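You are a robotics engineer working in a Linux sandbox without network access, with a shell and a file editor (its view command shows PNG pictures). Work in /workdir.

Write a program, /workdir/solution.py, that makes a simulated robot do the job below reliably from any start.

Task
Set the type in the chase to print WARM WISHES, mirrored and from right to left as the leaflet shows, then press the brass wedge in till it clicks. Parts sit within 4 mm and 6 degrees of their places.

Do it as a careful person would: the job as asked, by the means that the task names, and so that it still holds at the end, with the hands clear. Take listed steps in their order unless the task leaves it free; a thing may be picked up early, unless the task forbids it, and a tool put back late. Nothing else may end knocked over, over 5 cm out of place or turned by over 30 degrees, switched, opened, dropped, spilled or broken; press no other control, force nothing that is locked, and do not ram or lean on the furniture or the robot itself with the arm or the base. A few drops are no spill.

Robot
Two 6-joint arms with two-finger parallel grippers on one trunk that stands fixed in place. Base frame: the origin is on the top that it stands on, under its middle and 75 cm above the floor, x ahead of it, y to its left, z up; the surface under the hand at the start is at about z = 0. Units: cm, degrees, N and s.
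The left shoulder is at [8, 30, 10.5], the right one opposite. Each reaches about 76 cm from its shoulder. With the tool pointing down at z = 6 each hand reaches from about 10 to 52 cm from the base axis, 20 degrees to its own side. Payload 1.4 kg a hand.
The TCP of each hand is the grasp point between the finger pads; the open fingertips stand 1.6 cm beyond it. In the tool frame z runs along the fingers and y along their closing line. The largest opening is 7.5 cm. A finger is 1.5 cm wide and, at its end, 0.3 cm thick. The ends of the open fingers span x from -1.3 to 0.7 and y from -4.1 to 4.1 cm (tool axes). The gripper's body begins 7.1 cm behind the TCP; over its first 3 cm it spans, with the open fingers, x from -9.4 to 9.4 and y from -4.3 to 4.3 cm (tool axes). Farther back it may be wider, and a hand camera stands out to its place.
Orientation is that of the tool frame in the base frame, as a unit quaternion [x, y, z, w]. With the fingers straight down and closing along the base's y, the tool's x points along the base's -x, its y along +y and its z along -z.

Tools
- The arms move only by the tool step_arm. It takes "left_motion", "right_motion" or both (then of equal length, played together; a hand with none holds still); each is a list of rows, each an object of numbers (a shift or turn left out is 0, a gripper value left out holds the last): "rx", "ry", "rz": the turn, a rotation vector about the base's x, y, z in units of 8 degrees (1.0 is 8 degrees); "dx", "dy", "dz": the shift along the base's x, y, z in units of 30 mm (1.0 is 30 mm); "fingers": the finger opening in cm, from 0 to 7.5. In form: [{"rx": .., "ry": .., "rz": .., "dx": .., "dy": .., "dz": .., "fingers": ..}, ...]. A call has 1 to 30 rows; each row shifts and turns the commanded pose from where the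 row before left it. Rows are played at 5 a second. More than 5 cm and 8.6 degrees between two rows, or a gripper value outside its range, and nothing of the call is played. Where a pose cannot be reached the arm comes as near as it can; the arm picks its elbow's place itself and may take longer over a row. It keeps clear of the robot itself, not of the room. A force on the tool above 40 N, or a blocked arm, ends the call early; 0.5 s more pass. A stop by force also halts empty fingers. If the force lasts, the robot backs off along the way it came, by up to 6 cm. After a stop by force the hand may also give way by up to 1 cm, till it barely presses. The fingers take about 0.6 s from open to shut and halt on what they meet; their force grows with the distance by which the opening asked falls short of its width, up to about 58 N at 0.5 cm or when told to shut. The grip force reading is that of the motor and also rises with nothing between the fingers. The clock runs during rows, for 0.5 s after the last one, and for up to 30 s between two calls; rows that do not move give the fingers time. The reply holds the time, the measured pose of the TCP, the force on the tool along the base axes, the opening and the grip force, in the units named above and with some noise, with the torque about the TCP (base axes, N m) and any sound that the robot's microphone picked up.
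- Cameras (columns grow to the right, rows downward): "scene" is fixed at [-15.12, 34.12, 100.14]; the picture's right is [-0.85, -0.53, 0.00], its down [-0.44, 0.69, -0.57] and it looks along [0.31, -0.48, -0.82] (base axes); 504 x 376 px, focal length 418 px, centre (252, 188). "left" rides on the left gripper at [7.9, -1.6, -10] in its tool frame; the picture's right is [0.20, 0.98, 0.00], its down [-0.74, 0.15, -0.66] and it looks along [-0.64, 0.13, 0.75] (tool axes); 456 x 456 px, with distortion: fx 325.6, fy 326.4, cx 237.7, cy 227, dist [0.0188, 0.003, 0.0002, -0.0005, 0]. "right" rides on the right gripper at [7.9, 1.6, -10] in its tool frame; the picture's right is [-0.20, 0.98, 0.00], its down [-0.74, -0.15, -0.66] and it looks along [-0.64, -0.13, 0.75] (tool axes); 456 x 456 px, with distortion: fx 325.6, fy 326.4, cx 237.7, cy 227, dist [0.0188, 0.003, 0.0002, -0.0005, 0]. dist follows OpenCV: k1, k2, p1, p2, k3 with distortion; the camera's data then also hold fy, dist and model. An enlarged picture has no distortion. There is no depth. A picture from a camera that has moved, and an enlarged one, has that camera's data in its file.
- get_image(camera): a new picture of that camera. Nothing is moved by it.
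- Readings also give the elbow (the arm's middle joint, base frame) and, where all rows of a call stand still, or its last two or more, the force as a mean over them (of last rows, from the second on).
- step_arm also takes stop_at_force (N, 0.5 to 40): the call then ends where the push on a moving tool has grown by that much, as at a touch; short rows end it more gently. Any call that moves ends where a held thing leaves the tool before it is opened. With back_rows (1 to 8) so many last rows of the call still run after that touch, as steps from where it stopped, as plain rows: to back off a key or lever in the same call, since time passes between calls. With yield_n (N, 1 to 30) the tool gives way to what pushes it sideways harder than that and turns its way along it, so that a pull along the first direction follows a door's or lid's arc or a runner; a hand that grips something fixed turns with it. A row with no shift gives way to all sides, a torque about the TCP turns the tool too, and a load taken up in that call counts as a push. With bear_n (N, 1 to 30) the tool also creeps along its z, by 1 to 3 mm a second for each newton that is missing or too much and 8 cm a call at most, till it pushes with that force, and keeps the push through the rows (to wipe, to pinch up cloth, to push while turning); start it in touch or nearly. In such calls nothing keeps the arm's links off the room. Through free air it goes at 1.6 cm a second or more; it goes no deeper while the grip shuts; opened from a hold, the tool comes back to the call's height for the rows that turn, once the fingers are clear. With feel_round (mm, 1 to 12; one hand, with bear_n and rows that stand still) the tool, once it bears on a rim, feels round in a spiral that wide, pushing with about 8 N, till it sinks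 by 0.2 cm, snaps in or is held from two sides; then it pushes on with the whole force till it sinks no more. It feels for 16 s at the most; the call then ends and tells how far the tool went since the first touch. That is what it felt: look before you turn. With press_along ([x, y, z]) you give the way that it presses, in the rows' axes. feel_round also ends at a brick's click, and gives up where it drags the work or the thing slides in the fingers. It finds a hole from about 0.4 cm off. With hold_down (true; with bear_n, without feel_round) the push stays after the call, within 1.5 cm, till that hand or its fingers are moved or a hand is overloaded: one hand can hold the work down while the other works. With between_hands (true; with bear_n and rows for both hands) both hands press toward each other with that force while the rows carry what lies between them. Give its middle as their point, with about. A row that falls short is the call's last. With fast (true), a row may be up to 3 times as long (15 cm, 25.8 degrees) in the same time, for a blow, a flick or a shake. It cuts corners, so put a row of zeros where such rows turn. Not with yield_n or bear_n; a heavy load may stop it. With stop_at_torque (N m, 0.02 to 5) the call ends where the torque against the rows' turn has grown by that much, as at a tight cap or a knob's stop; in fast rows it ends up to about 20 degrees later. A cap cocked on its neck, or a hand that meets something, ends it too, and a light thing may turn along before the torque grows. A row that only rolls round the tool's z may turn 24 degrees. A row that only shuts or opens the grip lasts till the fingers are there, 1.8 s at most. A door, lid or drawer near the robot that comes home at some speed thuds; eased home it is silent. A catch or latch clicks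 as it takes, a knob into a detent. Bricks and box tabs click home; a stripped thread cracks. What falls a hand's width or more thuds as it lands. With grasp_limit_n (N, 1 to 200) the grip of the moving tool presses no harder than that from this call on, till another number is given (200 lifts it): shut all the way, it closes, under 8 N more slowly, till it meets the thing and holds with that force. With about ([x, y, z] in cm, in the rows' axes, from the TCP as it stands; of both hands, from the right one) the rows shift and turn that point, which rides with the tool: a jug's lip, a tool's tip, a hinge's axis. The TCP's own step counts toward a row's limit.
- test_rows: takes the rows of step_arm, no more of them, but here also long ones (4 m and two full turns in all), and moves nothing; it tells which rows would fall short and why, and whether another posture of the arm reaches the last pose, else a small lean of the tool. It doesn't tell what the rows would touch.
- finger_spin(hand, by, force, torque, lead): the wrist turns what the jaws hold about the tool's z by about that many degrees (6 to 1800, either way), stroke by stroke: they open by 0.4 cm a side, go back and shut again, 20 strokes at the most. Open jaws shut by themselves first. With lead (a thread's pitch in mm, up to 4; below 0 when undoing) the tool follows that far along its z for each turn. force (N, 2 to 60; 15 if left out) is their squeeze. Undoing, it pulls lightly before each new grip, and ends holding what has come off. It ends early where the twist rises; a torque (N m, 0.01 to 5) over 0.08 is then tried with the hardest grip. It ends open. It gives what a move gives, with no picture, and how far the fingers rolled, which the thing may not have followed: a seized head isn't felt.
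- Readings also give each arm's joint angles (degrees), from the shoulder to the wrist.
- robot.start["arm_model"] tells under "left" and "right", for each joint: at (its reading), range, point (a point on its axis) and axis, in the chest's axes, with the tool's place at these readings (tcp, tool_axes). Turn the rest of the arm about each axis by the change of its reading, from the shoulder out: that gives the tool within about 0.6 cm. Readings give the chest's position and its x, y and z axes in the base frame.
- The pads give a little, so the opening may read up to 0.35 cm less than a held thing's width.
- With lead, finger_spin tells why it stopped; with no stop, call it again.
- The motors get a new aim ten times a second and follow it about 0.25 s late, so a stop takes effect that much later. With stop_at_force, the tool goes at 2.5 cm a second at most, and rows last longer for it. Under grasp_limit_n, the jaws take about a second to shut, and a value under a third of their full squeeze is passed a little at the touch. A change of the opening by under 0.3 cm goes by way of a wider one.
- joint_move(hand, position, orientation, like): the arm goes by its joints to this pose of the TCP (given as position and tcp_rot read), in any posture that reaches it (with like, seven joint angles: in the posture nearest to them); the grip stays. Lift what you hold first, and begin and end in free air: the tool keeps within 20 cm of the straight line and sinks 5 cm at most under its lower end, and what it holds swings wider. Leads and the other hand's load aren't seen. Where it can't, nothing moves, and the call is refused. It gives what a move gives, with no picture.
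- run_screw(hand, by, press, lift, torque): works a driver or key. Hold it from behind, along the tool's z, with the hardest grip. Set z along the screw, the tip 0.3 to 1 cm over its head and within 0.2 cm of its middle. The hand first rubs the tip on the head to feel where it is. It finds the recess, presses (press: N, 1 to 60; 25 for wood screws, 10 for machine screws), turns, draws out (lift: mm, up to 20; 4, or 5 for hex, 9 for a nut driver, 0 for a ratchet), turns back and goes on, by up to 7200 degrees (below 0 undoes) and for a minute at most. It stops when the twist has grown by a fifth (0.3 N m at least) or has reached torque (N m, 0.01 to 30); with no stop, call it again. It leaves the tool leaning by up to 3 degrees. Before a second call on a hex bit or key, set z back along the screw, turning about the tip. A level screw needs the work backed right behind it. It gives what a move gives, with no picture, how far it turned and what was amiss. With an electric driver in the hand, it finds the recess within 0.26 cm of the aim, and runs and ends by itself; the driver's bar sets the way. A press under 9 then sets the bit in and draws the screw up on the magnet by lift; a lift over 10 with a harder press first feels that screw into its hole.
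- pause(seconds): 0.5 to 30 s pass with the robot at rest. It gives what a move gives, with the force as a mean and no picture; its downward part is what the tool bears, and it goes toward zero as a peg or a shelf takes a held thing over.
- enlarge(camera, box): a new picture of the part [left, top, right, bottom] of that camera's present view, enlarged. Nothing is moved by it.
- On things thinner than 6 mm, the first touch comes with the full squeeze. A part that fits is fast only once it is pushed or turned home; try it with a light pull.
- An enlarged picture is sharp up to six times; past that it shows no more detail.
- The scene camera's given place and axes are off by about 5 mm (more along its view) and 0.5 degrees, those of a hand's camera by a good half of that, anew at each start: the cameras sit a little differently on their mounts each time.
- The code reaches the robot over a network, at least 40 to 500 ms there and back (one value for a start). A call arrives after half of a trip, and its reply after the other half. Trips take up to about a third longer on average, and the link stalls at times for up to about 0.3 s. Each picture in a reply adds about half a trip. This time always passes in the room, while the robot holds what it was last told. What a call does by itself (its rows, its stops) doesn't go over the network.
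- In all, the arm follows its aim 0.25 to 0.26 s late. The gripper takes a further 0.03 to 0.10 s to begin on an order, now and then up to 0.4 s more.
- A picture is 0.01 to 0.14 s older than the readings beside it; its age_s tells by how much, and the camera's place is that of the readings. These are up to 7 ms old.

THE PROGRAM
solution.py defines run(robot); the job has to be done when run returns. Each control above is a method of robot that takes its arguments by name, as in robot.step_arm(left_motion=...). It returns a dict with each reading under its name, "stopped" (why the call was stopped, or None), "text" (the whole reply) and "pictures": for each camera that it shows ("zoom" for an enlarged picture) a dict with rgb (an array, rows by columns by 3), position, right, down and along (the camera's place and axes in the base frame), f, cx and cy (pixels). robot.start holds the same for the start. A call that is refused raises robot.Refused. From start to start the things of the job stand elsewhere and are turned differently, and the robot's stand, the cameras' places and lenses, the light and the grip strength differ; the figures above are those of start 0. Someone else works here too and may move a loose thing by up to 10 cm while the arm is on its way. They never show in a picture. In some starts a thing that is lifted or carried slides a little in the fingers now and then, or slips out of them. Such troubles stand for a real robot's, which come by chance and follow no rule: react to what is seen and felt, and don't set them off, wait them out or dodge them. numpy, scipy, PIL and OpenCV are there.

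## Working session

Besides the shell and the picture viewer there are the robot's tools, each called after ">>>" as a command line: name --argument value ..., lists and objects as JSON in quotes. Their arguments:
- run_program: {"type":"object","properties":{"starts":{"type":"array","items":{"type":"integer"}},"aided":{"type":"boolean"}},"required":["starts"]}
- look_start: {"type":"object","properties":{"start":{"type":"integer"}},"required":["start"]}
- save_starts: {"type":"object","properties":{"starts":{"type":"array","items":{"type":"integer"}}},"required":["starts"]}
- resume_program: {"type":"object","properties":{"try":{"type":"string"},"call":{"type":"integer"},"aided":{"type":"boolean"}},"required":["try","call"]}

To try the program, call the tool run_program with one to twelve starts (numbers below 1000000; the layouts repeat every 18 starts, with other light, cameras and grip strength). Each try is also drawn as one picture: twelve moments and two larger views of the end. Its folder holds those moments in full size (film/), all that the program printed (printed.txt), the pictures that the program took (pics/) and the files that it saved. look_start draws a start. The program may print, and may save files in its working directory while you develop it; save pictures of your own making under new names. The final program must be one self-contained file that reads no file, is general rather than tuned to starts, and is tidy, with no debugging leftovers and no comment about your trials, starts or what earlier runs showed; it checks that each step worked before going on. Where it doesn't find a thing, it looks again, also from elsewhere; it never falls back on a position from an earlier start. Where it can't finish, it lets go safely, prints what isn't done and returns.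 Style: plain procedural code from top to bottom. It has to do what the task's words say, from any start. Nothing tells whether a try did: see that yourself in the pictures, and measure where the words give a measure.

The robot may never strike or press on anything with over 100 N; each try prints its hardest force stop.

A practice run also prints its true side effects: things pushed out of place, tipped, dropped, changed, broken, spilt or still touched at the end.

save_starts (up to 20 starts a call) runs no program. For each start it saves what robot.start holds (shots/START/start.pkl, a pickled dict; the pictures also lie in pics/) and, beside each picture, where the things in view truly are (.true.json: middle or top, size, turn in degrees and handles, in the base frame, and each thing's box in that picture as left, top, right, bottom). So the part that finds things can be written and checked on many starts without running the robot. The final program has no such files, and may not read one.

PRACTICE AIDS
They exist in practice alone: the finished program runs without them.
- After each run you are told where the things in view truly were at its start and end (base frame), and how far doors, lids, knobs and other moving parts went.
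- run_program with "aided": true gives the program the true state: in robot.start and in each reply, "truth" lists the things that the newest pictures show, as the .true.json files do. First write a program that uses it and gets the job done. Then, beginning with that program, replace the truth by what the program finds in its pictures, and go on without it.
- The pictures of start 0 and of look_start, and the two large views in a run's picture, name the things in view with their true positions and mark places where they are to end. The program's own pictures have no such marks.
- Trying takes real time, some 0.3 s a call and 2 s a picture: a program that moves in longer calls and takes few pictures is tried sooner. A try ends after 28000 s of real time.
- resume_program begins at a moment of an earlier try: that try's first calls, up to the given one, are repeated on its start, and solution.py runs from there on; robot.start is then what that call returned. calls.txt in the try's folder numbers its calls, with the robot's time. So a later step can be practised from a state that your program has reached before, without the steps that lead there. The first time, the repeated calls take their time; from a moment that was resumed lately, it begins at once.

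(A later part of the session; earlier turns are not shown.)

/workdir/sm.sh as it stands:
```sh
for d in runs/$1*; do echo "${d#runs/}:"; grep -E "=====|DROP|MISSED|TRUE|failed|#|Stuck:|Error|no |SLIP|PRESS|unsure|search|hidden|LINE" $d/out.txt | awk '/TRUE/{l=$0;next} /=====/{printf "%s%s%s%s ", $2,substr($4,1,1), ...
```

>>> run_program --starts '[99,110,113,114,117,128,131,119]' --aided true

```text
start 99: the program ran to its end; ended at 746 s after 633 calls; force stops 0; side effects: none; picture: runs/031_start99/film.png
truly, at the start (base frame, cm): type chase middle [30.5, -22.2, 0.9], turned -87.0 degrees; letter w block middle [43.6, 4.3, 1.2], turned -120.0 degrees; letter a block middle [18.9, -25.0, 1.2], turned 136.0 degrees; letter r block middle [44.1, -17.9, 1.2], turned -115.0 degrees; letter m block middle [44.5, -31.8, 1.3], turned 149.0 degrees; snowflake block middle [31.1, 4.0, 1.6], turned 151.0 degrees; letter w block middle [14.8, -47.7, 1.2], turned -3.0 degrees; letter i block middle [53.2, 7.2, 1.2], turned -73.0 degrees; letter s block middle [13.7, -27.6, 1.2], turned 83.0 degrees; letter h block middle [14.2, -55.2, 1.2], turned 103.0 degrees; letter e block middle [11.9, -7.6, 1.2], turned 3.0 degrees; letter s block middle [40.4, -33.4, 1.4], turned 176.0 degrees; brass wedge middle [38.7, -13.1, 1.6], turned 118.0 degrees; printed proof card middle [40.5, -30.2, 0.1], turned -90.0 degrees; round album tag middle [44.5, 24.0, 1.8], turned -86.0 degrees; snowflake stud middle [32.8, 29.5, 0.4], turned -90.0 degrees
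truly, at the end (base frame, cm): type chase middle [30.5, -22.2, 0.9], turned -87.0 degrees; letter w block middle [30.5, -21.3, 2.0], turned -87.0 degrees; letter a block middle [30.9, -29.8, 2.0], turned -87.0 degrees; letter r block middle [30.8, -27.9, 2.0], turned -87.0 degrees; letter m block middle [30.7, -25.9, 2.0], turned -87.0 degrees; snowflake block middle [30.6, -23.7, 2.0], turned 93.0 degrees; letter w block middle [31.0, -32.0, 2.0], turned -87.0 degrees; letter i block middle [30.4, -19.6, 2.0], turned -87.0 degrees; letter s block middle [30.2, -13.6, 2.0], turned -88.0 degrees; letter h block middle [30.3, -16.7, 2.0], turned -87.0 degrees; letter e block middle [30.3, -15.1, 2.0], turned -87.0 degrees; letter s block middle [30.4, -18.3, 2.0], turned -87.0 degrees; brass wedge middle [30.1, -11.9, 2.4], turned 92.0 degrees; printed proof card middle [40.5, -30.2, 0.1], turned -90.0 degrees; letter t block middle [29.5, -48.5, 1.6], turned -88.0 degrees; red type tray middle [29.5, -48.5, 0.4], turned -90.0 degrees
The line is set and the wedge has clicked home.
1287

start 110: the program ran to its end; ended at 1077 s after 771 calls; force stops 0; side effects: none; picture: runs/031_start110/film.png
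truly, at the start (base frame, cm): type chase middle [30.4, -25.9, 1.0], turned -2.0 degrees; letter w block middle [51.6, 1.1, 1.2], turned 108.0 degrees; letter a block middle [23.4, -44.5, 1.6], turned -35.0 degrees; letter r block middle [34.0, 8.4, 1.2], turned -112.0 degrees; letter m block middle [35.4, -53.0, 1.6], turned -81.0 degrees; snowflake block middle [26.3, -10.0, 1.2], turned -46.0 degrees; letter w block middle [27.4, -34.6, 1.2], turned -89.0 degrees; letter i block middle [44.3, -16.9, 1.2], turned 12.0 degrees; letter s block middle [32.5, -36.5, 1.2], turned 158.0 degrees; letter h block middle [46.6, -52.3, 1.2], turned 52.0 degrees; letter e block middle [24.5, 15.7, 0.7], turned 76.0 degrees; letter s block middle [10.8, -49.1, 1.2], turned 152.0 degrees; brass wedge middle [34.4, -15.1, 1.6], turned -136.0 degrees; round album tag middle [44.5, 24.0, 1.8], turned -86.0 degrees; printed proof card middle [40.7, -27.4, 0.1], turned -91.0 degrees; snowflake stud middle [32.8, 29.5, 0.4], turned -90.0 degrees
truly, at the end (base frame, cm): type chase middle [30.5, -26.0, 1.0], turned -2.0 degrees; letter w block middle [40.3, -26.3, 2.1], turned -2.0 degrees; letter a block middle [38.0, -26.2, 2.1], turned -2.0 degrees; letter r block middle [36.2, -26.1, 2.1], turned -2.0 degrees; letter m block middle [34.2, -26.1, 2.1], turned -2.0 degrees; snowflake block middle [31.9, -26.0, 2.1], turned -2.0 degrees; letter w block middle [29.6, -25.9, 2.1], turned -2.0 degrees; letter i block middle [27.8, -25.8, 2.0], turned -2.0 degrees; letter s block middle [26.6, -25.8, 2.0], turned -2.0 degrees; letter h block middle [24.9, -25.8, 2.0], turned -2.0 degrees; letter e block middle [23.3, -25.7, 2.0], turned -3.0 degrees; letter s block middle [21.8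, -25.7, 2.0], turned -3.0 degrees; brass wedge middle [20.1, -25.6, 2.4], turned 178.0 degrees; printed proof card middle [40.7, -27.5, 0.1], turned -91.0 degrees; type leaflet middle [58.2, -25.9, 13.3], turned -90.0 degrees; snowflake stud middle [32.8, 29.5, 0.4], turned -90.0 degrees
The line is set and the wedge has clicked home.
1780

start 113: the program ran to its end; ended at 887 s after 733 calls; force stops 0; side effects: none; picture: runs/031_start113/film.png
truly, at the start (base frame, cm): type chase middle [17.5, -18.7, 0.9], turned 89.0 degrees; letter a block middle [39.0, -34.8, 1.2], turned 10.0 degrees; letter r block middle [32.8, -1.8, 1.6], turned -53.0 degrees; letter m block middle [29.1, -24.7, 1.2], turned -79.0 degrees; snowflake block middle [31.7, -10.3, 1.2], turned -28.0 degrees; letter w block middle [28.9, -56.8, 1.2], turned -175.0 degrees; letter i block middle [26.2, -18.0, 1.2], turned 49.0 degrees; letter s block middle [30.7, -18.0, 1.2], turned 124.0 degrees; letter h block middle [3.5, -48.2, 1.2], turned 67.0 degrees; letter e block middle [10.7, -2.8, 1.2], turned -159.0 degrees; letter s block middle [28.5, -30.1, 1.2], turned -155.0 degrees; brass wedge middle [25.4, -8.9, 1.6], turned -77.0 degrees; round album tag middle [39.5, 29.0, 1.8], turned -86.0 degrees; type leaflet middle [52.8, -23.7, 13.3], turned -88.0 degrees; printed proof card middle [35.5, -23.0, 0.1], turned -93.0 degrees; snowflake stud middle [27.8, 34.5, 0.4], turned -90.0 degrees
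truly, at the end (base frame, cm): type chase middle [17.7, -19.4, 0.9], turned 89.0 degrees; letter w block middle [17.7, -20.3, 2.0], turned 89.0 degrees; letter a block middle [17.8, -11.8, 2.0], turned 89.0 degrees; letter r block middle [17.8, -13.7, 2.0], turned 89.0 degrees; letter m block middle [17.8, -15.7, 2.0], turned 89.0 degrees; snowflake block middle [17.7, -17.9, 2.0], turned 89.0 degrees; letter w block middle [17.8, -9.6, 2.0], turned 89.0 degrees; letter s block middle [17.6, -23.3, 2.0], turned 89.0 degrees; letter h block middle [17.6, -24.9, 2.0], turned 89.0 degrees; letter e block middle [17.6, -26.5, 2.0], turned 89.0 degrees; letter s block middle [17.6, -28.0, 2.0], turned 89.0 degrees; brass wedge middle [17.6, -29.8, 2.4], turned 89.0 degrees; letter n block middle [18.9, 5.2, 1.6], turned -94.0 degrees; paper leaf spray middle [26.0, 27.5, 1.1], turned -90.0 degrees; leaf rest middle [26.0, 27.5, 0.4], turned -90.0 degrees; printed proof card middle [35.5, -23.0, 0.1], turned -93.0 degrees
The line is set and the wedge has clicked home.
1613

start 114: the program ran to its end; ended at 1126 s after 821 calls; force stops 0; side effects: none; picture: runs/031_start114/film.png
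truly, at the start (base frame, cm): type chase middle [26.5, -3.5, 0.9], turned -90.0 degrees; letter w block middle [40.2, 35.2, 1.2], turned -167.0 degrees; letter a block middle [14.2, -29.0, 1.2], turned 129.0 degrees; letter r block middle [36.2, 1.0, 1.2], turned 0.0 degrees; letter m block middle [30.5, -41.9, 1.2], turned 28.0 degrees; snowflake block middle [30.7, 33.3, 1.2], turned 25.0 degrees; letter w block middle [41.3, 3.7, 1.2], turned -123.0 degrees; letter i block middle [42.4, 12.3, 1.2], turned -42.0 degrees; letter s block middle [11.2, -13.1, 1.2], turned 56.0 degrees; letter h block middle [16.1, -4.0, 1.2], turned -41.0 degrees; letter e block middle [36.5, -8.5, 1.3], turned 80.0 degrees; letter s block middle [16.1, -19.3, 1.2], turned -98.0 degrees; brass wedge middle [41.8, -3.4, 1.8], turned -21.0 degrees; letter o block middle [35.5, 21.5, 1.6], turned -96.0 degrees; letter t block middle [29.5, -28.5, 1.6], turned -88.0 degrees; red type tray middle [29.5, -28.5, 0.4], turned -90.0 degrees
truly, at the end (base frame, cm): type chase middle [26.5, -3.5, 0.9], turned -90.0 degrees; letter w block middle [26.5, -2.6, 2.0], turned -90.0 degrees; letter a block middle [26.5, -11.1, 2.0], turned -90.0 degrees; letter r block middle [26.5, -9.2, 2.0], turned -90.0 degrees; letter m block middle [26.5, -7.2, 2.0], turned -90.0 degrees; snowflake block middle [26.5, -5.0, 2.0], turned 90.0 degrees; letter w block middle [26.5, -13.3, 2.0], turned -90.0 degrees; letter i block middle [26.5, -0.9, 2.0], turned -90.0 degrees; letter s block middle [26.5, 5.1, 2.0], turned -89.0 degrees; letter h block middle [26.5, 2.0, 2.0], turned -90.0 degrees; letter e block middle [26.5, 3.6, 2.0], turned -90.0 degrees; letter s block middle [26.5, 0.4, 2.0],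 turned -90.0 degrees; brass wedge middle [26.5, 6.8, 2.4], turned -91.0 degrees; letter o block middle [35.5, 21.5, 1.6], turned -96.0 degrees; green type tray middle [29.5, 21.5, 0.4], turned -90.0 degrees; letter n block middle [23.5, 21.5, 1.6], turned -94.0 degrees
The line is set and the wedge has clicked home.
1841

start 117: the program ran to its end; ended at 892 s after 679 calls; force stops 0; side effects: none; picture: runs/031_start117/film.png
truly, at the start (base frame, cm): type chase middle [30.5, -22.2, 0.9], turned -87.0 degrees; letter w block middle [43.6, 4.3, 1.2], turned -120.0 degrees; letter a block middle [18.9, -25.0, 1.2], turned 136.0 degrees; letter r block middle [44.1, -17.9, 1.2], turned -115.0 degrees; letter m block middle [44.5, -31.8, 1.3], turned 149.0 degrees; snowflake block middle [31.1, 4.0, 1.6], turned 151.0 degrees; letter w block middle [14.8, -47.7, 1.2], turned -3.0 degrees; letter i block middle [53.2, 7.2, 1.2], turned -73.0 degrees; letter s block middle [13.7, -27.6, 1.2], turned 83.0 degrees; letter h block middle [14.2, -55.2, 1.2], turned 103.0 degrees; letter e block middle [11.9, -7.6, 1.2], turned 3.0 degrees; letter s block middle [40.4, -33.4, 1.4], turned 176.0 degrees; brass wedge middle [38.7, -13.1, 1.6], turned 118.0 degrees; printed proof card middle [40.5, -30.2, 0.1], turned -90.0 degrees; round album tag middle [44.5, 24.0, 1.8], turned -86.0 degrees; snowflake stud middle [32.8, 29.5, 0.4], turned -90.0 degrees
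truly, at the end (base frame, cm): type chase middle [30.5, -22.2, 0.9], turned -87.0 degrees; letter w block middle [30.5, -21.3, 2.0], turned -88.0 degrees; letter a block middle [30.9, -29.8, 2.0], turned -87.0 degrees; letter r block middle [30.8, -27.9, 2.0], turned -87.0 degrees; letter m block middle [30.7, -25.9, 2.0], turned -88.0 degrees; snowflake block middle [30.6, -23.7, 2.0], turned 92.0 degrees; letter w block middle [31.0, -32.0, 2.0], turned -87.0 degrees; letter i block middle [30.4, -19.6, 2.0], turned -88.0 degrees; letter s block middle [30.1, -13.4, 2.0], turned -88.0 degrees; letter h block middle [30.3, -16.7, 2.0], turned -88.0 degrees; letter e block middle [30.2, -15.1, 2.0], turned -88.0 degrees; letter s block middle [30.4, -18.3, 2.0], turned -88.0 degrees; brass wedge middle [30.1, -11.9, 2.4], turned 93.0 degrees; printed proof card middle [40.6, -30.2, 0.1], turned -90.0 degrees; paper leaf spray middle [31.0, 22.5, 1.1], turned -90.0 degrees; paper rose middle [21.5, 23.0, 0.8], turned -90.0 degrees
The line is set and the wedge has clicked home.
1504

start 128: the program ran to its end; ended at 1382 s after 787 calls; force stops 0; side effects: none; picture: runs/031_start128/film.png
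truly, at the start (base frame, cm): type chase middle [30.4, -25.9, 1.0], turned -2.0 degrees; letter w block middle [51.6, 1.1, 1.2], turned 108.0 degrees; letter a block middle [23.4, -44.5, 1.6], turned -35.0 degrees; letter r block middle [34.0, 8.4, 1.2], turned -112.0 degrees; letter m block middle [35.4, -53.0, 1.6], turned -81.0 degrees; snowflake block middle [26.3, -10.0, 1.2], turned -46.0 degrees; letter w block middle [27.4, -34.6, 1.2], turned -89.0 degrees; letter i block middle [44.3, -16.9, 1.2], turned 12.0 degrees; letter s block middle [32.5, -36.5, 1.2], turned 158.0 degrees; letter h block middle [46.6, -52.3, 1.2], turned 52.0 degrees; letter e block middle [24.5, 15.7, 0.7], turned 76.0 degrees; letter s block middle [10.8, -49.1, 1.2], turned 152.0 degrees; brass wedge middle [34.4, -15.1, 1.6], turned -136.0 degrees; round album tag middle [44.5, 24.0, 1.8], turned -86.0 degrees; printed proof card middle [40.7, -27.4, 0.1], turned -91.0 degrees; snowflake stud middle [32.8, 29.5, 0.4], turned -90.0 degrees
truly, at the end (base frame, cm): type chase middle [30.5, -25.9, 1.0], turned -2.0 degrees; letter w block middle [40.3, -26.3, 2.1], turned -2.0 degrees; letter a block middle [38.0, -26.2, 2.1], turned -2.0 degrees; letter r block middle [36.2, -26.1, 2.1], turned -2.0 degrees; letter m block middle [34.2, -26.1, 2.1], turned -2.0 degrees; snowflake block middle [31.9, -26.0, 2.1], turned -2.0 degrees; letter w block middle [29.6, -25.9, 2.1], turned -2.0 degrees; letter i block middle [27.8, -25.8, 2.0], turned -2.0 degrees; letter s block middle [26.6, -25.8, 2.0], turned -2.0 degrees; letter h block middle [24.9, -25.8, 2.0], turned -2.0 degrees; letter e block middle [23.3, -25.7, 2.0], turned -2.0 degrees; letter s block middle [21.7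, -25.7, 2.0], turned -2.0 degrees; brass wedge middle [20.1, -25.6, 2.4], turned 178.0 degrees; printed proof card middle [40.7, -27.5, 0.1], turned -91.0 degrees; type leaflet middle [58.2, -25.9, 13.3], turned -90.0 degrees; snowflake stud middle [32.8, 29.5, 0.4], turned -90.0 degrees
The line is set and the wedge has clicked home.
2251

start 131: the program ran to its end; ended at 1159 s after 742 calls; force stops 0; side effects: none; picture: runs/031_start131/film.png
truly, at the start (base frame, cm): type chase middle [17.5, -18.7, 0.9], turned 89.0 degrees; letter w block middle [22.7, 20.3, 1.2], turned -65.0 degrees; letter a block middle [39.0, -34.8, 1.2], turned 10.0 degrees; letter r block middle [32.8, -1.8, 1.6], turned -53.0 degrees; letter m block middle [29.1, -24.7, 1.2], turned -79.0 degrees; snowflake block middle [31.7, -10.3, 1.2], turned -28.0 degrees; letter i block middle [26.2, -18.0, 1.2], turned 49.0 degrees; letter s block middle [30.7, -18.0, 1.2], turned 124.0 degrees; letter h block middle [3.5, -48.2, 1.2], turned 67.0 degrees; letter e block middle [10.7, -2.8, 1.2], turned -159.0 degrees; letter s block middle [28.5, -30.1, 1.2], turned -155.0 degrees; brass wedge middle [25.4, -8.9, 1.6], turned -77.0 degrees; round album tag middle [39.5, 29.0, 1.8], turned -86.0 degrees; type leaflet middle [52.8, -23.7, 13.3], turned -88.0 degrees; printed proof card middle [35.5, -23.0, 0.1], turned -93.0 degrees; snowflake stud middle [27.8, 34.5, 0.4], turned -90.0 degrees
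truly, at the end (base frame, cm): type chase middle [17.5, -18.7, 0.9], turned 89.0 degrees; letter w block middle [17.7, -8.9, 2.0], turned 89.0 degrees; letter a block middle [17.6, -11.2, 2.0], turned 89.0 degrees; letter r block middle [17.6, -13.0, 2.0], turned 89.0 degrees; letter m block middle [17.6, -15.0, 2.0], turned 89.0 degrees; snowflake block middle [17.6, -17.3, 2.0], turned -91.0 degrees; letter w block middle [17.5, -19.6, 2.0], turned 89.0 degrees; letter i block middle [17.5, -21.4, 2.0], turned -91.0 degrees; letter s block middle [17.4, -22.6, 2.0], turned 90.0 degrees; letter h block middle [17.4, -24.3, 2.0], turned 90.0 degrees; letter e block middle [17.3, -25.9, 2.0], turned 89.0 degrees; letter s block middle [17.3, -27.4, 2.0], turned 89.0 degrees; brass wedge middle [17.3, -29.1, 2.4], turned 89.0 degrees; letter n block middle [18.9, 5.2, 1.6], turned -94.0 degrees; paper leaf spray middle [26.0, 27.5, 1.1], turned -90.0 degrees; green type tray middle [24.9, 5.2, 0.4], turned -90.0 degrees
The line is set and the wedge has clicked home.
1941

start 119: the program ran to its end; ended at 674 s after 604 calls; force stops 0; side effects: none; picture: runs/031_start119/film.png
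truly, at the start (base frame, cm): type chase middle [25.4, -23.4, 0.9], turned -90.0 degrees; letter w block middle [46.1, -3.2, 1.2], turned 163.0 degrees; letter a block middle [35.7, -13.1, 1.2], turned 41.0 degrees; letter r block middle [30.2, 0.5, 1.6], turned 152.0 degrees; letter m block middle [33.0, -21.9, 1.2], turned -132.0 degrees; letter w block middle [43.4, -29.2, 1.3], turned 168.0 degrees; letter i block middle [38.7, -26.0, 1.4], turned -46.0 degrees; letter s block middle [43.5, -50.4, 1.2], turned 110.0 degrees; letter h block middle [22.2, -52.9, 1.6], turned 61.0 degrees; letter e block middle [40.2, 10.6, 1.2], turned -148.0 degrees; letter s block middle [12.0, -44.6, 1.2], turned 147.0 degrees; brass wedge middle [42.2, -17.8, 1.6], turned 112.0 degrees; printed proof card middle [39.9, -29.2, 0.1], turned -91.0 degrees; round album tag middle [44.5, 24.0, 1.8], turned -86.0 degrees; snowflake stud middle [32.8, 29.5, 0.4], turned -90.0 degrees; teal album cover middle [44.5, 39.5, 2.3], turned -91.0 degrees
truly, at the end (base frame, cm): type chase middle [25.4, -23.4, 0.9], turned -90.0 degrees; letter w block middle [25.4, -33.2, 2.0], turned -90.0 degrees; letter a block middle [25.5, -31.0, 2.0], turned -90.0 degrees; letter r block middle [25.4, -29.1, 2.0], turned -90.0 degrees; letter m block middle [25.4, -27.1, 2.0], turned -90.0 degrees; snowflake block middle [25.4, -24.9, 2.0], turned -90.0 degrees; letter w block middle [25.4, -22.5, 2.0], turned -90.0 degrees; letter i block middle [25.3, -20.8, 2.0], turned 90.0 degrees; letter s block middle [25.3, -19.5, 2.0], turned -90.0 degrees; letter h block middle [25.3, -17.9, 2.0], turned -90.0 degrees; letter e block middle [25.3, -16.3, 2.0], turned -90.0 degrees; letter s block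 middle [25.3, -14.8, 2.0], turned -90.0 degrees; brass wedge middle [25.3, -13.1, 2.4], turned 91.0 degrees; printed proof card middle [39.9, -29.2, 0.1], turned -91.0 degrees; letter t block middle [29.0, -49.8, 1.6], turned -88.0 degrees; red type tray middle [29.0, -49.8, 0.4], turned -90.0 degrees
The line is set and the wedge has clicked home.
1271
```

```bash
cd /workdir; rm -rf src_031; cp -r src src_031; sh sm.sh 031 | sed 's/{ HELD PRESS[^}]*}/HP/' | cut -c1-420; grep -h "seat like" runs/031*/out.txt | awk '{print $3}' | sort -n | head -5; grep -c SLID runs/031*/out.txt | tr '\n' ' '; grep -h "not seen\|IN THE WAY\|wider" runs/031*/out.txt | cut -c1-120; ls runs/031_start113/film | tail -4
```

```text
031_start110:
Wl26>put { # 41 step_arm None ["left hand out of reach, approached as far as the arm can: row 6 (row 6: the arm can't ta} Wr14 Ar-12>put Ar0 Rl0>put Rr0 Mr43>put Mr0 *r0 Wr0 Ir26 Sr0>put Sr0 Hr14>put HOVER Hr0 ssssssssuuuEl-31>put Er0 Sr-12 wedger-12 SNAP 
TRUE chase [30.5, -26.0, 1.0] -2.0:  W(9.8) A(7.5) R(5.7) M(3.7) *(1.4) W(-0.9) I(-2.7,1.9) S(-3.9,1.9) H(-5.6,1.9) E(-7.2,1.9,y-1) S(-8.7,1.9,y-1) wedge(-10.4,2.3,y-180)
031_start113:
uuussssssWr43>put Wr14>put Wr0 MISS MISS Ar26 Rr0 PICK Rr0 Mr0 *r0 suWl0>put Wr0 Ir0 Sr0 usHr0>put Hr0 Er0 Sr14 wedger-24 SNAP 
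TRUE chase [17.7, -19.4, 0.9] 89.0:  W(-0.9) A(7.6) R(5.7) M(3.7) *(1.5) W(9.8) I(-2.6) S(-3.9) H(-5.5) E(-7.1) S(-8.6) wedge(-10.4,2.4)
031_start114:
Wr26 Al-31>put HOVER Al43>put HOVER Al-24>put HOVER Al43>put HOVER Ar-12>put HOVER Ar-24>put PICK Ar0>put Ar0 Rl14 usssMr0>put Mr0 *l-24>put *r0 ssuWl-12>put Wr14 Il26 Sl26 HOVER Sr-12>put Sr14 Hl0 Er14>put El0 Sr0>put Sl0 wedgel26 SNAP HP 
TRUE chase [26.5, -3.5, 0.9] -90.0:  W(-0.9) A(7.6) R(5.7) M(3.7) *(1.5,y-180) W(9.8) I(-2.6) S(-8.6,y1) H(-5.5) E(-7.1) S(-3.9) wedge(-10.3,2.4,y-1)
031_start117:
Wr-24 Ar-12 Rr26>put Rr0 Mr36>put Mr0 *r0 Wr26 Il36 Sr26 Hr26 Er0 Sr-31>put Sr0 wedger0 MISS SNAP 
TRUE chase [30.5, -22.2, 0.9] -87.0:  W(-0.9,y-1) A(7.6) R(5.7) M(3.7,y-1) *(1.5,y179) W(9.8) I(-2.6,y-1) S(-8.8,y-1) H(-5.5,y-1) E(-7.1,y-1) S(-3.9,y-1) wedge(-10.3,2.4,y-180)
031_start119:
Wr26 Ar0 Rr0 Mr0 *r-31>put *r0 uWr26 Ir0 Sr14 Hr14 Er26 Sr0 wedger0 SNAP 
TRUE chase [25.4, -23.4, 0.9] -90.0:  W(9.8) A(7.6) R(5.7) M(3.7) *(1.5) W(-0.9) I(-2.6,y-180) S(-3.9) H(-5.5) E(-7.1) S(-8.6) wedge(-10.3,2.4,y-179)
031_start128:
Wl36>put Wr14 Ar14 Rl0>put Rr0 Mr0>put Mr0 *r0 Wr0 Ir26 Sr0>put Sr0>put Sr0 uHr14>put Hr0 uusuusussssssssuuEl-31>put Er0 Sr-12 wedger-12 SNAP 
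TRUE chase [30.5, -25.9, 1.0] -2.0:  W(9.8) A(7.5) R(5.7) M(3.7) *(1.4) W(-0.9) I(-2.7,1.9) S(-3.9,1.9) H(-5.6,1.9) E(-7.2,1.9) S(-8.8,1.9) wedge(-10.4,2.3,y-180)
031_start131:
usssusWl0>put Wr0 Ar26>put Ar0 Rr0 Mr0 *r-12 { # 308 step_arm None ["right hand out of reach, approached as far as the arm can: row 1 (row 1: the arm can't } usssssssuuusNOPLAN sNOPLAN sNOPLAN sNOPLAN sWr43>put Wl26 Ir0 Sr-24 NOPLAN sHr0>put Hr0 Er0 Sr14 wedger-24 SNAP HP 
TRUE chase [17.5, -18.7, 0.9] 89.0:  W(9.8) A(7.5) R(5.7) M(3.7) *(1.4,y-180) W(-0.9) I(-2.7,y-180) S(-3.9,y1) H(-5.6,y1) E(-7.2) S(-8.7) wedge(-10.4,2.4)
031_start99:
Wr0 Ar0 Rr26 Mr-12>put Mr0 *r0 Wr26 Il36 Sr-31>put Sr14 Hr26 Er0 Sr0 wedger0 SNAP HP 
TRUE chase [30.5, -22.2, 0.9] -87.0:  W(-0.9) A(7.6) R(5.7) M(3.7) *(1.5,y-180) W(9.8) I(-2.6) S(-8.6,0.2,y-1) H(-5.5) E(-7.1,0.2) S(-3.9) wedge(-10.3,2.4,y179)
0.5931034257843614
0.6847166109609182
0.717835554265579
0.7205290299631398
0.7255754579819979
runs/031_start110/out.txt:1 runs/031_start113/out.txt:0 runs/031_start114/out.txt:0 runs/031_start117/out.txt:0 runs/031_start119/out.txt:1 runs/031_start128/out.txt:0 runs/031_start131/out.txt:0 runs/031_start99/out.txt:0    not seen where it was put
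   not seen where it was put
   sight wider W sight 1.00 body 0.93 ink 0.85 like 0.88 score 15.04 tan 0.62 brass 0.00 [-1.31  0.9  -0.38  1.1   0.   
   sight wider A sight 0.27 body 0.14 ink 0.00 like 0.00 score -2.83 tan 0.00 brass 0.00 [ 2.44  1.67 -1.9  -0.99  0.55 
   not seen where it was put
   sight wider E sight 1.00 body 0.89 ink 0.74 like 0.82 score 9.83 tan 0.82 brass 0.00 [ 0.71  0.69  1.13  1.78  0.08 -
   not seen where it was put
   not seen where it was put
   not seen where it was put
   not seen where it was put
08_517s.png
09_635s.png
10_829s.png
11_887s.png
```

>>> run_program --starts '[126,127,129,133,134,136,140,142]' --aided true

```text
start 126: the program ran to its end; ended at 832 s after 683 calls; force stops 0; side effects: none; picture: runs/032_start126/film.png
truly, at the start (base frame, cm): type chase middle [26.5, -24.7, 0.9], turned -90.0 degrees; letter w block middle [27.0, 6.3, 1.6], turned -135.0 degrees; letter a block middle [10.8, -54.7, 1.2], turned 125.0 degrees; letter r block middle [53.7, 7.8, 1.2], turned -31.0 degrees; snowflake block middle [11.0, -11.4, 1.2], turned -83.0 degrees; letter w block middle [5.4, -48.6, 1.2], turned -167.0 degrees; letter i block middle [33.7, -11.4, 1.2], turned -154.0 degrees; letter s block middle [36.1, -28.1, 1.4], turned 129.0 degrees; letter h block middle [14.7, -23.5, 1.2], turned -175.0 degrees; letter e block middle [11.4, 4.8, 1.2], turned 168.0 degrees; letter s block middle [42.0, -38.5, 1.2], turned -62.0 degrees; brass wedge middle [41.6, -10.9, 1.6], turned -18.0 degrees; round album tag middle [44.5, 24.0, 1.8], turned -86.0 degrees; snowflake stud middle [32.8, 29.5, 0.4], turned -90.0 degrees; printed proof card middle [38.4, -22.2, 0.1], turned -93.0 degrees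; teal album cover middle [44.5, 39.5, 2.3], turned -91.0 degrees
truly, at the end (base frame, cm): type chase middle [26.5, -24.7, 0.9], turned -90.0 degrees; letter w block middle [26.5, -34.5, 2.0], turned -90.0 degrees; letter a block middle [26.5, -32.3, 2.0], turned -90.0 degrees; letter r block middle [26.5, -30.4, 2.0], turned -90.0 degrees; letter m block middle [26.5, -28.4, 2.0], turned -90.0 degrees; snowflake block middle [26.5, -26.2, 2.0], turned 90.0 degrees; letter w block middle [26.5, -23.8, 2.0], turned -90.0 degrees; letter i block middle [26.5, -22.1, 2.0], turned -90.0 degrees; letter s block middle [26.6, -16.1, 2.0], turned -90.0 degrees; letter h block middle [26.5, -19.2, 2.0], turned -90.0 degrees; letter e block middle [26.5, -17.6, 2.0], turned -90.0 degrees; letter s block middle [26.5, -20.8, 2.0], turned -90.0 degrees; brass wedge middle [26.5, -14.4, 2.4], turned 91.0 degrees; printed proof card middle [38.4, -22.2, 0.1], turned -93.0 degrees; teal album cover middle [44.5, 39.5, 2.3], turned -91.0 degrees; yellow word plate middle [31.0, 36.0, 0.4], turned -88.0 degrees
The line is set and the wedge has clicked home.
1036

start 127: the program ran to its end; ended at 1012 s after 725 calls; force stops 0; side effects: none; picture: runs/032_start127/film.png
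truly, at the start (base frame, cm): type chase middle [26.5, -13.5, 0.9], turned -90.0 degrees; letter w block middle [9.1, -10.5, 1.2], turned 61.0 degrees; letter a block middle [14.7, -16.5, 1.2], turned -130.0 degrees; letter r block middle [31.0, 5.8, 1.6], turned 34.0 degrees; letter m block middle [14.9, -36.9, 1.2], turned 106.0 degrees; snowflake block middle [44.6, 19.3, 1.2], turned 4.0 degrees; letter w block middle [40.9, -52.9, 1.2], turned 31.0 degrees; letter i block middle [9.7, 8.9, 1.2], turned -98.0 degrees; letter s block middle [38.0, -32.1, 1.6], turned 5.0 degrees; letter h block middle [37.8, -22.4, 1.4], turned -149.0 degrees; letter e block middle [35.1, -8.2, 1.2], turned 84.0 degrees; letter s block middle [16.4, -22.0, 1.2], turned -8.0 degrees; brass wedge middle [40.6, -5.9, 1.6], turned 109.0 degrees; round album tag middle [44.5, 34.0, 1.8], turned -86.0 degrees; paper leaf spray middle [31.0, 32.5, 1.1], turned -90.0 degrees; leaf rest middle [31.0, 32.5, 0.4], turned -90.0 degrees
truly, at the end (base frame, cm): type chase middle [26.5, -13.5, 0.9], turned -90.0 degrees; letter w block middle [26.5, -23.3, 2.0], turned -90.0 degrees; letter a block middle [26.5, -21.1, 2.0], turned -90.0 degrees; letter r block middle [26.5, -19.2, 2.0], turned -90.0 degrees; letter m block middle [26.5, -17.2, 2.0], turned -90.0 degrees; snowflake block middle [26.5, -15.0, 2.0], turned -90.0 degrees; letter w block middle [26.5, -12.6, 2.0], turned -90.0 degrees; letter i block middle [26.5, -10.9, 2.0], turned -90.0 degrees; letter s block middle [26.5, -9.6, 2.0], turned -90.0 degrees; letter h block middle [26.5, -8.0, 2.0], turned -90.0 degrees; letter e block middle [26.5, -6.4, 2.0], turned -90.0 degrees; letter s block middle [26.5, -4.9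, 2.0], turned -91.0 degrees; brass wedge middle [26.5, -3.2, 2.4], turned 89.0 degrees; letter o block middle [35.5, 11.5, 1.6], turned -96.0 degrees; printed proof card middle [40.9, -19.6, 0.1], turned -99.0 degrees; round album tag middle [44.5, 34.0, 1.8], turned -86.0 degrees
The line is set and the wedge has clicked home.
1258

start 129: the program ran to its end; ended at 934 s after 768 calls; force stops 0; side effects: none; picture: runs/032_start129/film.png
truly, at the start (base frame, cm): type chase middle [28.9, -13.4, 0.9], turned -95.0 degrees; letter w block middle [26.6, 7.5, 1.6], turned -96.0 degrees; letter a block middle [39.5, -8.3, 1.2], turned -13.0 degrees; letter r block middle [45.7, 19.5, 1.2], turned 89.0 degrees; letter m block middle [16.6, -33.7, 1.2], turned -96.0 degrees; snowflake block middle [44.6, -2.7, 1.2], turned -64.0 degrees; letter w block middle [17.4, -4.5, 1.2], turned -123.0 degrees; letter i block middle [9.0, 7.0, 1.2], turned 88.0 degrees; letter s block middle [38.6, -36.7, 1.6], turned -102.0 degrees; letter h block middle [37.9, -44.6, 1.6], turned 57.0 degrees; letter e block middle [35.0, 6.3, 1.6], turned 30.0 degrees; brass wedge middle [40.0, -1.5, 1.6], turned -80.0 degrees; round album tag middle [44.5, 34.0, 1.8], turned -86.0 degrees; paper leaf spray middle [31.0, 32.5, 1.1], turned -90.0 degrees; leaf rest middle [31.0, 32.5, 0.4], turned -90.0 degrees; snowflake stud middle [32.8, 39.5, 0.4], turned -90.0 degrees
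truly, at the end (base frame, cm): type chase middle [28.9, -13.4, 0.9], turned -95.0 degrees; letter w block middle [28.1, -23.2, 2.0], turned -95.0 degrees; letter a block middle [28.3, -20.9, 2.0], turned -95.0 degrees; letter r block middle [28.4, -19.1, 2.0], turned -95.0 degrees; letter m block middle [28.6, -17.1, 2.0], turned -95.0 degrees; snowflake block middle [28.8, -14.8, 2.0], turned -95.0 degrees; letter w block middle [29.0, -12.5, 2.0], turned -95.0 degrees; letter i block middle [29.1, -10.8, 2.0], turned 85.0 degrees; letter s block middle [29.2, -9.5, 2.0], turned -95.0 degrees; letter h block middle [29.3, -7.9, 2.0], turned -95.0 degrees; letter e block middle [29.4, -6.3, 2.0], turned -95.0 degrees; letter s block middle [29.6, -4.8, 2.0], turned -94.0 degrees; brass wedge middle [29.7, -3.1, 2.4], turned -95.0 degrees; printed proof card middle [40.5, -18.0, 0.1], turned -93.0 degrees; paper leaf spray middle [31.0, 32.5, 1.1], turned -90.0 degrees; leaf rest middle [31.0, 32.5, 0.4], turned -90.0 degrees
The line is set and the wedge has clicked home.
1176

start 133: the program ran to its end; ended at 871 s after 733 calls; force stops 0; side effects: none; picture: runs/032_start133/film.png
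truly, at the start (base frame, cm): type chase middle [26.0, -12.2, 0.9], turned -89.0 degrees; letter w block middle [50.1, 11.2, 1.2], turned 7.0 degrees; letter a block middle [5.2, -44.9, 1.2], turned 79.0 degrees; letter r block middle [44.4, -2.1, 1.2], turned 8.0 degrees; letter m block middle [15.3, -37.0, 1.2], turned 85.0 degrees; snowflake block middle [25.2, 26.6, 1.2], turned -34.0 degrees; letter w block middle [33.9, -23.8, 1.2], turned -13.0 degrees; letter i block middle [18.2, -1.3, 1.2], turned 21.0 degrees; letter s block middle [16.7, -21.0, 1.2], turned 47.0 degrees; letter h block middle [43.4, -38.0, 1.2], turned -91.0 degrees; letter e block middle [9.8, -0.3, 1.2], turned 9.0 degrees; letter s block middle [33.2, -16.3, 1.2], turned 135.0 degrees; brass wedge middle [33.5, -11.1, 1.6], turned -37.0 degrees; round album tag middle [44.5, 34.0, 1.8], turned -86.0 degrees; paper leaf spray middle [31.0, 32.5, 1.1], turned -90.0 degrees; leaf rest middle [31.0, 32.5, 0.4], turned -90.0 degrees
truly, at the end (base frame, cm): type chase middle [26.0, -12.2, 0.9], turned -89.0 degrees; letter w block middle [26.0, -11.3, 2.0], turned -89.0 degrees; letter a block middle [26.1, -19.8, 2.0], turned -89.0 degrees; letter r block middle [26.1, -17.9, 2.0], turned -89.0 degrees; letter m block middle [26.1, -15.9, 2.0], turned -89.0 degrees; snowflake block middle [26.1, -13.7, 2.0], turned -89.0 degrees; letter w block middle [26.2, -22.0, 2.0], turned -89.0 degrees; letter i block middle [26.0, -9.6, 2.0], turned 91.0 degrees; letter s block middle [25.8, -3.5, 2.0], turned -88.0 degrees; letter h block middle [25.9, -6.7, 2.0], turned -89.0 degrees; letter e block middle [25.8, -5.1, 2.0], turned -89.0 degrees; letter s block middle [25.9, -8.3, 2.0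], turned -89.0 degrees; brass wedge middle [25.8, -1.9, 2.4], turned -89.0 degrees; paper leaf spray middle [31.0, 32.5, 1.1], turned -90.0 degrees; leaf rest middle [31.0, 32.5, 0.4], turned -90.0 degrees; snowflake stud middle [32.8, 39.5, 0.4], turned -90.0 degrees
The line is set and the wedge has clicked home.
1115

start 134: the program ran to its end; ended at 922 s after 682 calls; force stops 0; side effects: none; picture: runs/032_start134/film.png
truly, at the start (base frame, cm): type chase middle [22.9, -19.2, 0.9], turned -91.0 degrees; letter a block middle [37.8, -38.0, 1.2], turned 108.0 degrees; letter r block middle [22.0, 1.4, 1.6], turned -23.0 degrees; letter m block middle [1.2, -46.8, 1.2], turned -180.0 degrees; letter w block middle [31.2, -29.1, 1.2], turned 79.0 degrees; letter i block middle [9.0, 9.1, 1.2], turned -180.0 degrees; letter s block middle [39.4, -17.5, 1.2], turned 6.0 degrees; letter h block middle [23.6, -38.2, 1.6], turned 16.0 degrees; letter e block middle [15.1, -23.6, 1.2], turned -57.0 degrees; letter s block middle [36.0, -25.6, 1.4], turned 174.0 degrees; brass wedge middle [32.9, -11.0, 1.6], turned 152.0 degrees; round album tag middle [39.5, 29.0, 1.8], turned -86.0 degrees; type leaflet middle [53.2, -27.1, 13.3], turned -94.0 degrees; printed proof card middle [35.4, -22.2, 0.1], turned -68.0 degrees; paper leaf spray middle [26.0, 27.5, 1.1], turned -90.0 degrees; leaf rest middle [26.0, 27.5, 0.4], turned -90.0 degrees
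truly, at the end (base frame, cm): type chase middle [22.9, -19.2, 0.9], turned -91.0 degrees; letter w block middle [22.9, -18.3, 2.0], turned -91.0 degrees; letter a block middle [22.7, -26.8, 2.0], turned -91.0 degrees; letter r block middle [22.8, -24.9, 2.0], turned -91.0 degrees; letter m block middle [22.8, -22.9, 2.0], turned -91.0 degrees; snowflake block middle [22.8, -20.7, 2.0], turned -91.0 degrees; letter w block middle [22.7, -29.0, 2.0], turned -91.0 degrees; letter i block middle [22.9, -16.6, 2.0], turned -91.0 degrees; letter s block middle [23.0, -10.6, 2.0], turned -91.0 degrees; letter h block middle [22.9, -13.7, 2.0], turned -91.0 degrees; letter e block middle [22.9, -12.1, 2.0], turned -91.0 degrees; letter s block middle [22.9, -15.3, 2.0], turned -91.0 degrees; brass wedge middle [23.0, -8.9, 2.4], turned -91.0 degrees; printed proof card middle [35.4, -22.2, 0.1], turned -68.0 degrees; letter t block middle [24.2, -43.3, 1.6], turned -84.0 degrees; red type tray middle [24.2, -43.3, 0.4], turned -86.0 degrees
The line is set and the wedge has clicked home.
1155

start 136: the program ran to its end; ended at 1010 s after 838 calls; force stops 0; side effects: none; picture: runs/032_start136/film.png
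truly, at the start (base frame, cm): type chase middle [26.5, -3.8, 0.9], turned -87.0 degrees; letter w block middle [48.1, 30.1, 1.2], turned 146.0 degrees; letter a block middle [37.7, -14.8, 1.3], turned 33.0 degrees; letter r block middle [14.2, 3.7, 1.2], turned 130.0 degrees; letter m block middle [13.0, -2.3, 1.2], turned -121.0 degrees; snowflake block middle [10.1, 12.8, 1.2], turned 45.0 degrees; letter w block middle [31.4, -39.4, 1.2], turned -125.0 degrees; letter i block middle [14.3, -17.7, 1.2], turned -33.0 degrees; letter s block middle [45.2, -29.7, 1.2], turned -177.0 degrees; letter h block middle [43.4, -23.7, 1.2], turned 115.0 degrees; letter e block middle [34.4, 5.0, 1.2], turned 135.0 degrees; letter s block middle [34.3, -1.8, 1.2], turned 178.0 degrees; brass wedge middle [41.0, 2.4, 1.6], turned 139.0 degrees; letter o block middle [35.5, 21.5, 1.6], turned -96.0 degrees; letter t block middle [29.5, -28.5, 1.6], turned -88.0 degrees; red type tray middle [29.5, -28.5, 0.4], turned -90.0 degrees
truly, at the end (base frame, cm): type chase middle [26.5, -3.8, 0.9], turned -87.0 degrees; letter w block middle [26.5, -2.9, 2.0], turned -88.0 degrees; letter a block middle [26.8, -11.4, 2.0], turned -88.0 degrees; letter r block middle [26.7, -9.5, 2.0], turned -88.0 degrees; letter m block middle [26.6, -7.5, 2.0], turned -88.0 degrees; snowflake block middle [26.6, -5.3, 2.0], turned 92.0 degrees; letter w block middle [26.9, -13.6, 2.0], turned -87.0 degrees; letter i block middle [26.4, -1.2, 2.0], turned -88.0 degrees; letter h block middle [26.2, 1.7, 2.0], turned -88.0 degrees; letter e block middle [26.2, 3.3, 2.0], turned -88.0 degrees; letter s block middle [26.3, 0.0, 2.0], turned -88.0 degrees; letter o block middle [35.5, 21.5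, 1.6], turned -96.0 degrees; green type tray middle [29.5, 21.5, 0.4], turned -90.0 degrees; printed proof card middle [40.5, -7.9, 0.1], turned -93.0 degrees; letter t block middle [29.5, -28.5, 1.6], turned -88.0 degrees; red type tray middle [29.5, -28.5, 0.4], turned -90.0 degrees
The line is set and the wedge has clicked home.
1281

start 140: the program ran to its end; ended at 1104 s after 762 calls; force stops 0; side effects: none; picture: runs/032_start140/film.png
truly, at the start (base frame, cm): type chase middle [21.5, 2.3, 0.9], turned 168.0 degrees; letter w block middle [19.3, 25.0, 1.2], turned -131.0 degrees; letter a block middle [27.2, -43.7, 1.2], turned 129.0 degrees; letter r block middle [39.8, 34.0, 1.2], turned 140.0 degrees; letter m block middle [14.9, -40.6, 1.2], turned -9.0 degrees; snowflake block middle [30.0, 25.6, 1.6], turned 157.0 degrees; letter w block middle [42.8, 4.0, 1.2], turned 79.0 degrees; letter i block middle [14.3, 16.9, 1.2], turned -9.0 degrees; letter s block middle [14.2, -19.6, 1.2], turned -18.0 degrees; letter h block middle [11.2, -14.1, 1.2], turned 172.0 degrees; letter e block middle [42.9, -4.2, 1.4], turned 58.0 degrees; letter s block middle [44.8, -30.1, 1.2], turned -42.0 degrees; letter o block middle [37.2, 20.5, 1.6], turned -96.0 degrees; letter t block middle [29.5, -28.5, 1.6], turned -88.0 degrees; red type tray middle [29.5, -28.5, 0.4], turned -90.0 degrees; green type tray middle [31.2, 20.5, 0.4], turned -90.0 degrees
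truly, at the end (base frame, cm): type chase middle [21.5, 2.3, 0.9], turned 168.0 degrees; letter w block middle [22.4, 2.1, 2.0], turned 168.0 degrees; letter a block middle [14.1, 3.8, 2.0], turned 168.0 degrees; letter r block middle [15.9, 3.5, 2.0], turned 168.0 degrees; letter m block middle [17.9, 3.0, 2.0], turned 168.0 degrees; snowflake block middle [20.1, 2.5, 2.0], turned 168.0 degrees; letter w block middle [11.9, 4.3, 2.0], turned 168.0 degrees; letter i block middle [24.1, 1.7, 2.0], turned 168.0 degrees; letter s block middle [30.0, 0.5, 2.0], turned 167.0 degrees; letter h block middle [26.9, 1.1, 2.0], turned 168.0 degrees; letter e block middle [28.5, 0.8, 2.0], turned 168.0 degrees; letter s block middle [25.3, 1.5, 2.0], turned 168.0 degrees; brass wedge middle [31.6, 0.1, 2.4], turned 168.0 degrees; letter t block middle [29.5, -28.5, 1.6], turned -88.0 degrees; red type tray middle [29.5, -28.5, 0.4], turned -90.0 degrees; letter n block middle [25.2, 20.5, 1.6], turned -94.0 degrees
The line is set and the wedge has clicked home.
1317

start 142: the program ran to its end; ended at 763 s after 621 calls; force stops 0; side effects: none; picture: runs/032_start142/film.png
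truly, at the start (base frame, cm): type chase middle [27.7, -12.6, 0.9], turned -87.0 degrees; letter w block middle [18.3, -7.0, 1.2], turned 142.0 degrees; letter a block middle [36.8, -16.8, 1.4], turned 95.0 degrees; letter r block middle [42.7, 11.6, 1.2], turned 27.0 degrees; letter m block middle [12.7, -42.3, 1.2], turned -102.0 degrees; snowflake block middle [29.2, 25.2, 1.2], turned -61.0 degrees; letter w block middle [23.9, -33.1, 1.6], turned -96.0 degrees; letter i block middle [41.3, -5.1, 1.2], turned -43.0 degrees; letter h block middle [13.9, -19.8, 1.2], turned -171.0 degrees; letter e block middle [11.5, 15.1, 1.2], turned -116.0 degrees; brass wedge middle [36.0, -1.4, 1.6], turned 69.0 degrees; round album tag middle [44.5, 34.0, 1.8], turned -86.0 degrees; paper leaf spray middle [31.0, 32.5, 1.1], turned -90.0 degrees; leaf rest middle [31.0, 32.5, 0.4], turned -90.0 degrees; letter t block middle [30.9, -37.4, 1.6], turned -93.0 degrees; snowflake stud middle [32.8, 39.5, 0.4], turned -90.0 degrees
truly, at the end (base frame, cm): type chase middle [27.7, -12.6, 0.9], turned -87.0 degrees; letter w block middle [27.7, -11.7, 2.0], turned -87.0 degrees; letter a block middle [28.2, -20.1, 2.0], turned -87.0 degrees; letter r block middle [28.1, -18.3, 2.0], turned -87.0 degrees; letter m block middle [28.0, -16.3, 2.0], turned -87.0 degrees; snowflake block middle [27.8, -14.1, 2.0], turned -87.0 degrees; letter w block middle [28.3, -22.4, 2.0], turned -87.0 degrees; letter i block middle [27.6, -10.0, 2.0], turned -87.0 degrees; letter s block middle [27.6, -8.7, 2.0], turned -87.0 degrees; letter h block middle [27.5, -7.1, 2.0], turned -87.0 degrees; letter e block middle [27.4, -5.5, 2.0], turned -87.0 degrees; letter s block middle [27.3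, -4.0, 2.0], turned -87.0 degrees; brass wedge middle [27.2, -2.3, 2.4], turned 93.0 degrees; printed proof card middle [39.7, -15.4, 0.1], turned -96.0 degrees; letter t block middle [30.9, -37.4, 1.6], turned -93.0 degrees; paper leaf spray middle [31.0, 32.5, 1.1], turned -90.0 degrees
The line is set and the wedge has clicked home.
983
```

```bash
cd /workdir; sh sm.sh 032 | sed 's/{ HELD PRESS[^}]*}/HP/' | cut -c1-330; grep -h "IN THE WAY\|SLID" runs/032*/out.txt | cut -c1-120; tail -22 runs/032_start136/out.txt | cut -c1-130 | head -8
```

```text
032_start126:
Wr14 sussAr26 Rl36>put Rr0 ussususMr26>put Mr0 *r0 Wr-12 Ir0 Sr14>put Sr0 Hr-12 Er0 Sr0 wedger26 SNAP HP 
TRUE chase [26.5, -24.7, 0.9] -90.0:  W(9.8) A(7.6) R(5.7) M(3.7) *(1.5,y-180) W(-0.9) I(-2.6) S(-8.6) H(-5.5) E(-7.1) S(-3.9) wedge(-10.3,2.4,y-179)
032_start127:
Wr0 Ar-12 uuuRl26 { # 120 step_arm None ["left hand out of reach, approached as far as the arm can: row 21 (row 21: the arm can't} SET Rr0 Mr-12>put Mr0 uss*l26 ssWr36>put Wr0 Ir14 Sr0>put Sr0 Hr14 Er0>put Er0 Sr-12>put Sr0 wedgel26 SNAP HP 
TRUE chase [26.5, -13.5, 0.9] -90.0:  W(9.8) A(7.6) R(5.7) M(3.7) *(1.5) W(-0.9) I(-2.6) S(-3.9) H(-5.5) E(-7.1) S(-8.6,y-1) wedge(-10.3,2.4,y179)
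032_start129:
Wr14 Ar0>put Ar0 uRl0>put Rr0 Mr-31>put Mr0 *l26 Wr0 Ir0 Sr0 Hr-24>put Hr0 El14 ssusussssSr-31>put Sr0 wedgel14 SNAP HP 
TRUE chase [28.9, -13.4, 0.9] -95.0:  W(9.8) A(7.5) R(5.7) M(3.7) *(1.4) W(-0.9) I(-2.6,y-180) S(-3.9) H(-5.5) E(-7.1) wedge(-10.3,2.4)
032_start133:
ssWr0>put Wr0 uusssssssssssosssAr-24>put Ar-12 Rl26 Mr0 *l0>put *r0 Wl14 Ir0 Sr0 Hr14 Er14 Sr-12>put Sr0 wedger0 SNAP HP 
TRUE chase [26.0, -12.2, 0.9] -89.0:  W(-0.9) A(7.6) R(5.7) M(3.7) *(1.5) W(9.8) I(-2.6,y-180) S(-8.7,y1) H(-5.5) E(-7.1) S(-3.9) wedge(-10.3,2.4)
032_start134:
Wr0 Ar26 Rr0 Mr-12 ussu*r26 HOVER *l0>put *r0 Wl26 Ir0 Sr14 Hr0>put Hr0 El26 { # 530 step_arm None ["left hand out of reach, approached as far as the arm can: row 6 (row 6: the arm can't t} Sr0>put Sr0 wedger0 SNAP HP 
TRUE chase [22.9, -19.2, 0.9] -91.0:  W(-0.9) A(7.6) R(5.7) M(3.7) *(1.5) W(9.8) I(-2.6) S(-8.6) H(-5.5) E(-7.1) S(-3.9) wedge(-10.3,2.4)
032_start136:
Wr-31>put Wr0 Ar0>put Ar0 Rr0>put Rr0 Mr0 *r14 uuWl14>put Wr0 Il26 Sr14 Hr36>put Hl0 PICK Hl0 { # 546 step_arm None ["left hand out of reach, approached as far as the arm can: row 1 (row 1: the arm can't t} Er0 Sr0>put Sl0 MISS MISS MISS MISS SET Sl0 MISS MISS wedgel26 SNAP HP 
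TRUE chase [26.5, -3.8, 0.9] -87.0:  W(-0.9,y-1) A(7.6,y-1) R(5.7,y-1) M(3.7,y-1) *(1.5,y179) W(9.8) I(-2.6,y-1) S(-8.5,y-1) H(-5.5,y-1) E(-7.1,y-1) S(-3.8,y-1) wedge(-10.3,2.4,y179)
032_start140:
Wr43>put Wr0 MISS Ar-31>put Ar0 Rl0 uuuuuusssssMr-31>put Mr0 *l0 Wl0 Il-12>put Il0 Sr0 Hr0 Er-12>put El0 Sr-12 wedgel14 SNAP HP 
TRUE chase [21.5, 2.3, 0.9] 168.0:  W(-0.9) A(7.6) R(5.7) M(3.7) *(1.4) W(9.8) I(-2.7) S(-8.7,y-1) H(-5.5) E(-7.2) S(-3.9) wedge(-10.3,2.4)
032_start142:
Wr0 Ar0 Rl26 Mr0>put Mr0 *l14 Wr0 Ir0 Sr14 Hr0 Er14 HOVER Er26 Sr0>put Sr0 wedgel14 SNAP HP 
TRUE chase [27.7, -12.6, 0.9] -87.0:  W(-0.9) A(7.5) R(5.7) M(3.7) *(1.5) W(9.8) I(-2.6) S(-3.9) H(-5.5) E(-7.1) S(-8.6) wedge(-10.3,2.4,y-180)
   load sight 0.81 body 0.81 ink 0.43 score 3.79 [-0.13 -0.01 -0.24  0.18 -0.51  0.25] SLID
   load sight 0.69 body 0.86 ink 0.00 score 5.49 [-0.21  0.01 -0.13  0.36 -0.95 -0.14] SLID
   load sight 0.65 body 0.76 ink 0.00 score 3.95 [-0.32 -0.01  0.03  0.71  0.71  0.84] SLID
   seat like 0.8636375479825362
   seat sight 0.81 body 0.71 ink 0.76 score 5.35 [ 0.05 -0.01  0.24 -1.17 -0.84 -0.77]
   seat like 0.8152230800460174
   chase 2 sight 0.62 body 0.60 ink 0.57 score 15.90 [ 0.08  0.03  0.33  0.98 -1.34  0.39]
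   seat sight 0.73 body 0.68 ink 0.54 score 2.89 [-0.21 -0.07 -0.12 -1.43  1.9  -0.08]
   seat like 0.8432894968859441
   seat sight 0.69 body 0.73 ink 0.73 score 6.40 [-0.13 -0.   -0.   -0.67 -0.51 -0.11]
   seat like 0.8628519252970714
```

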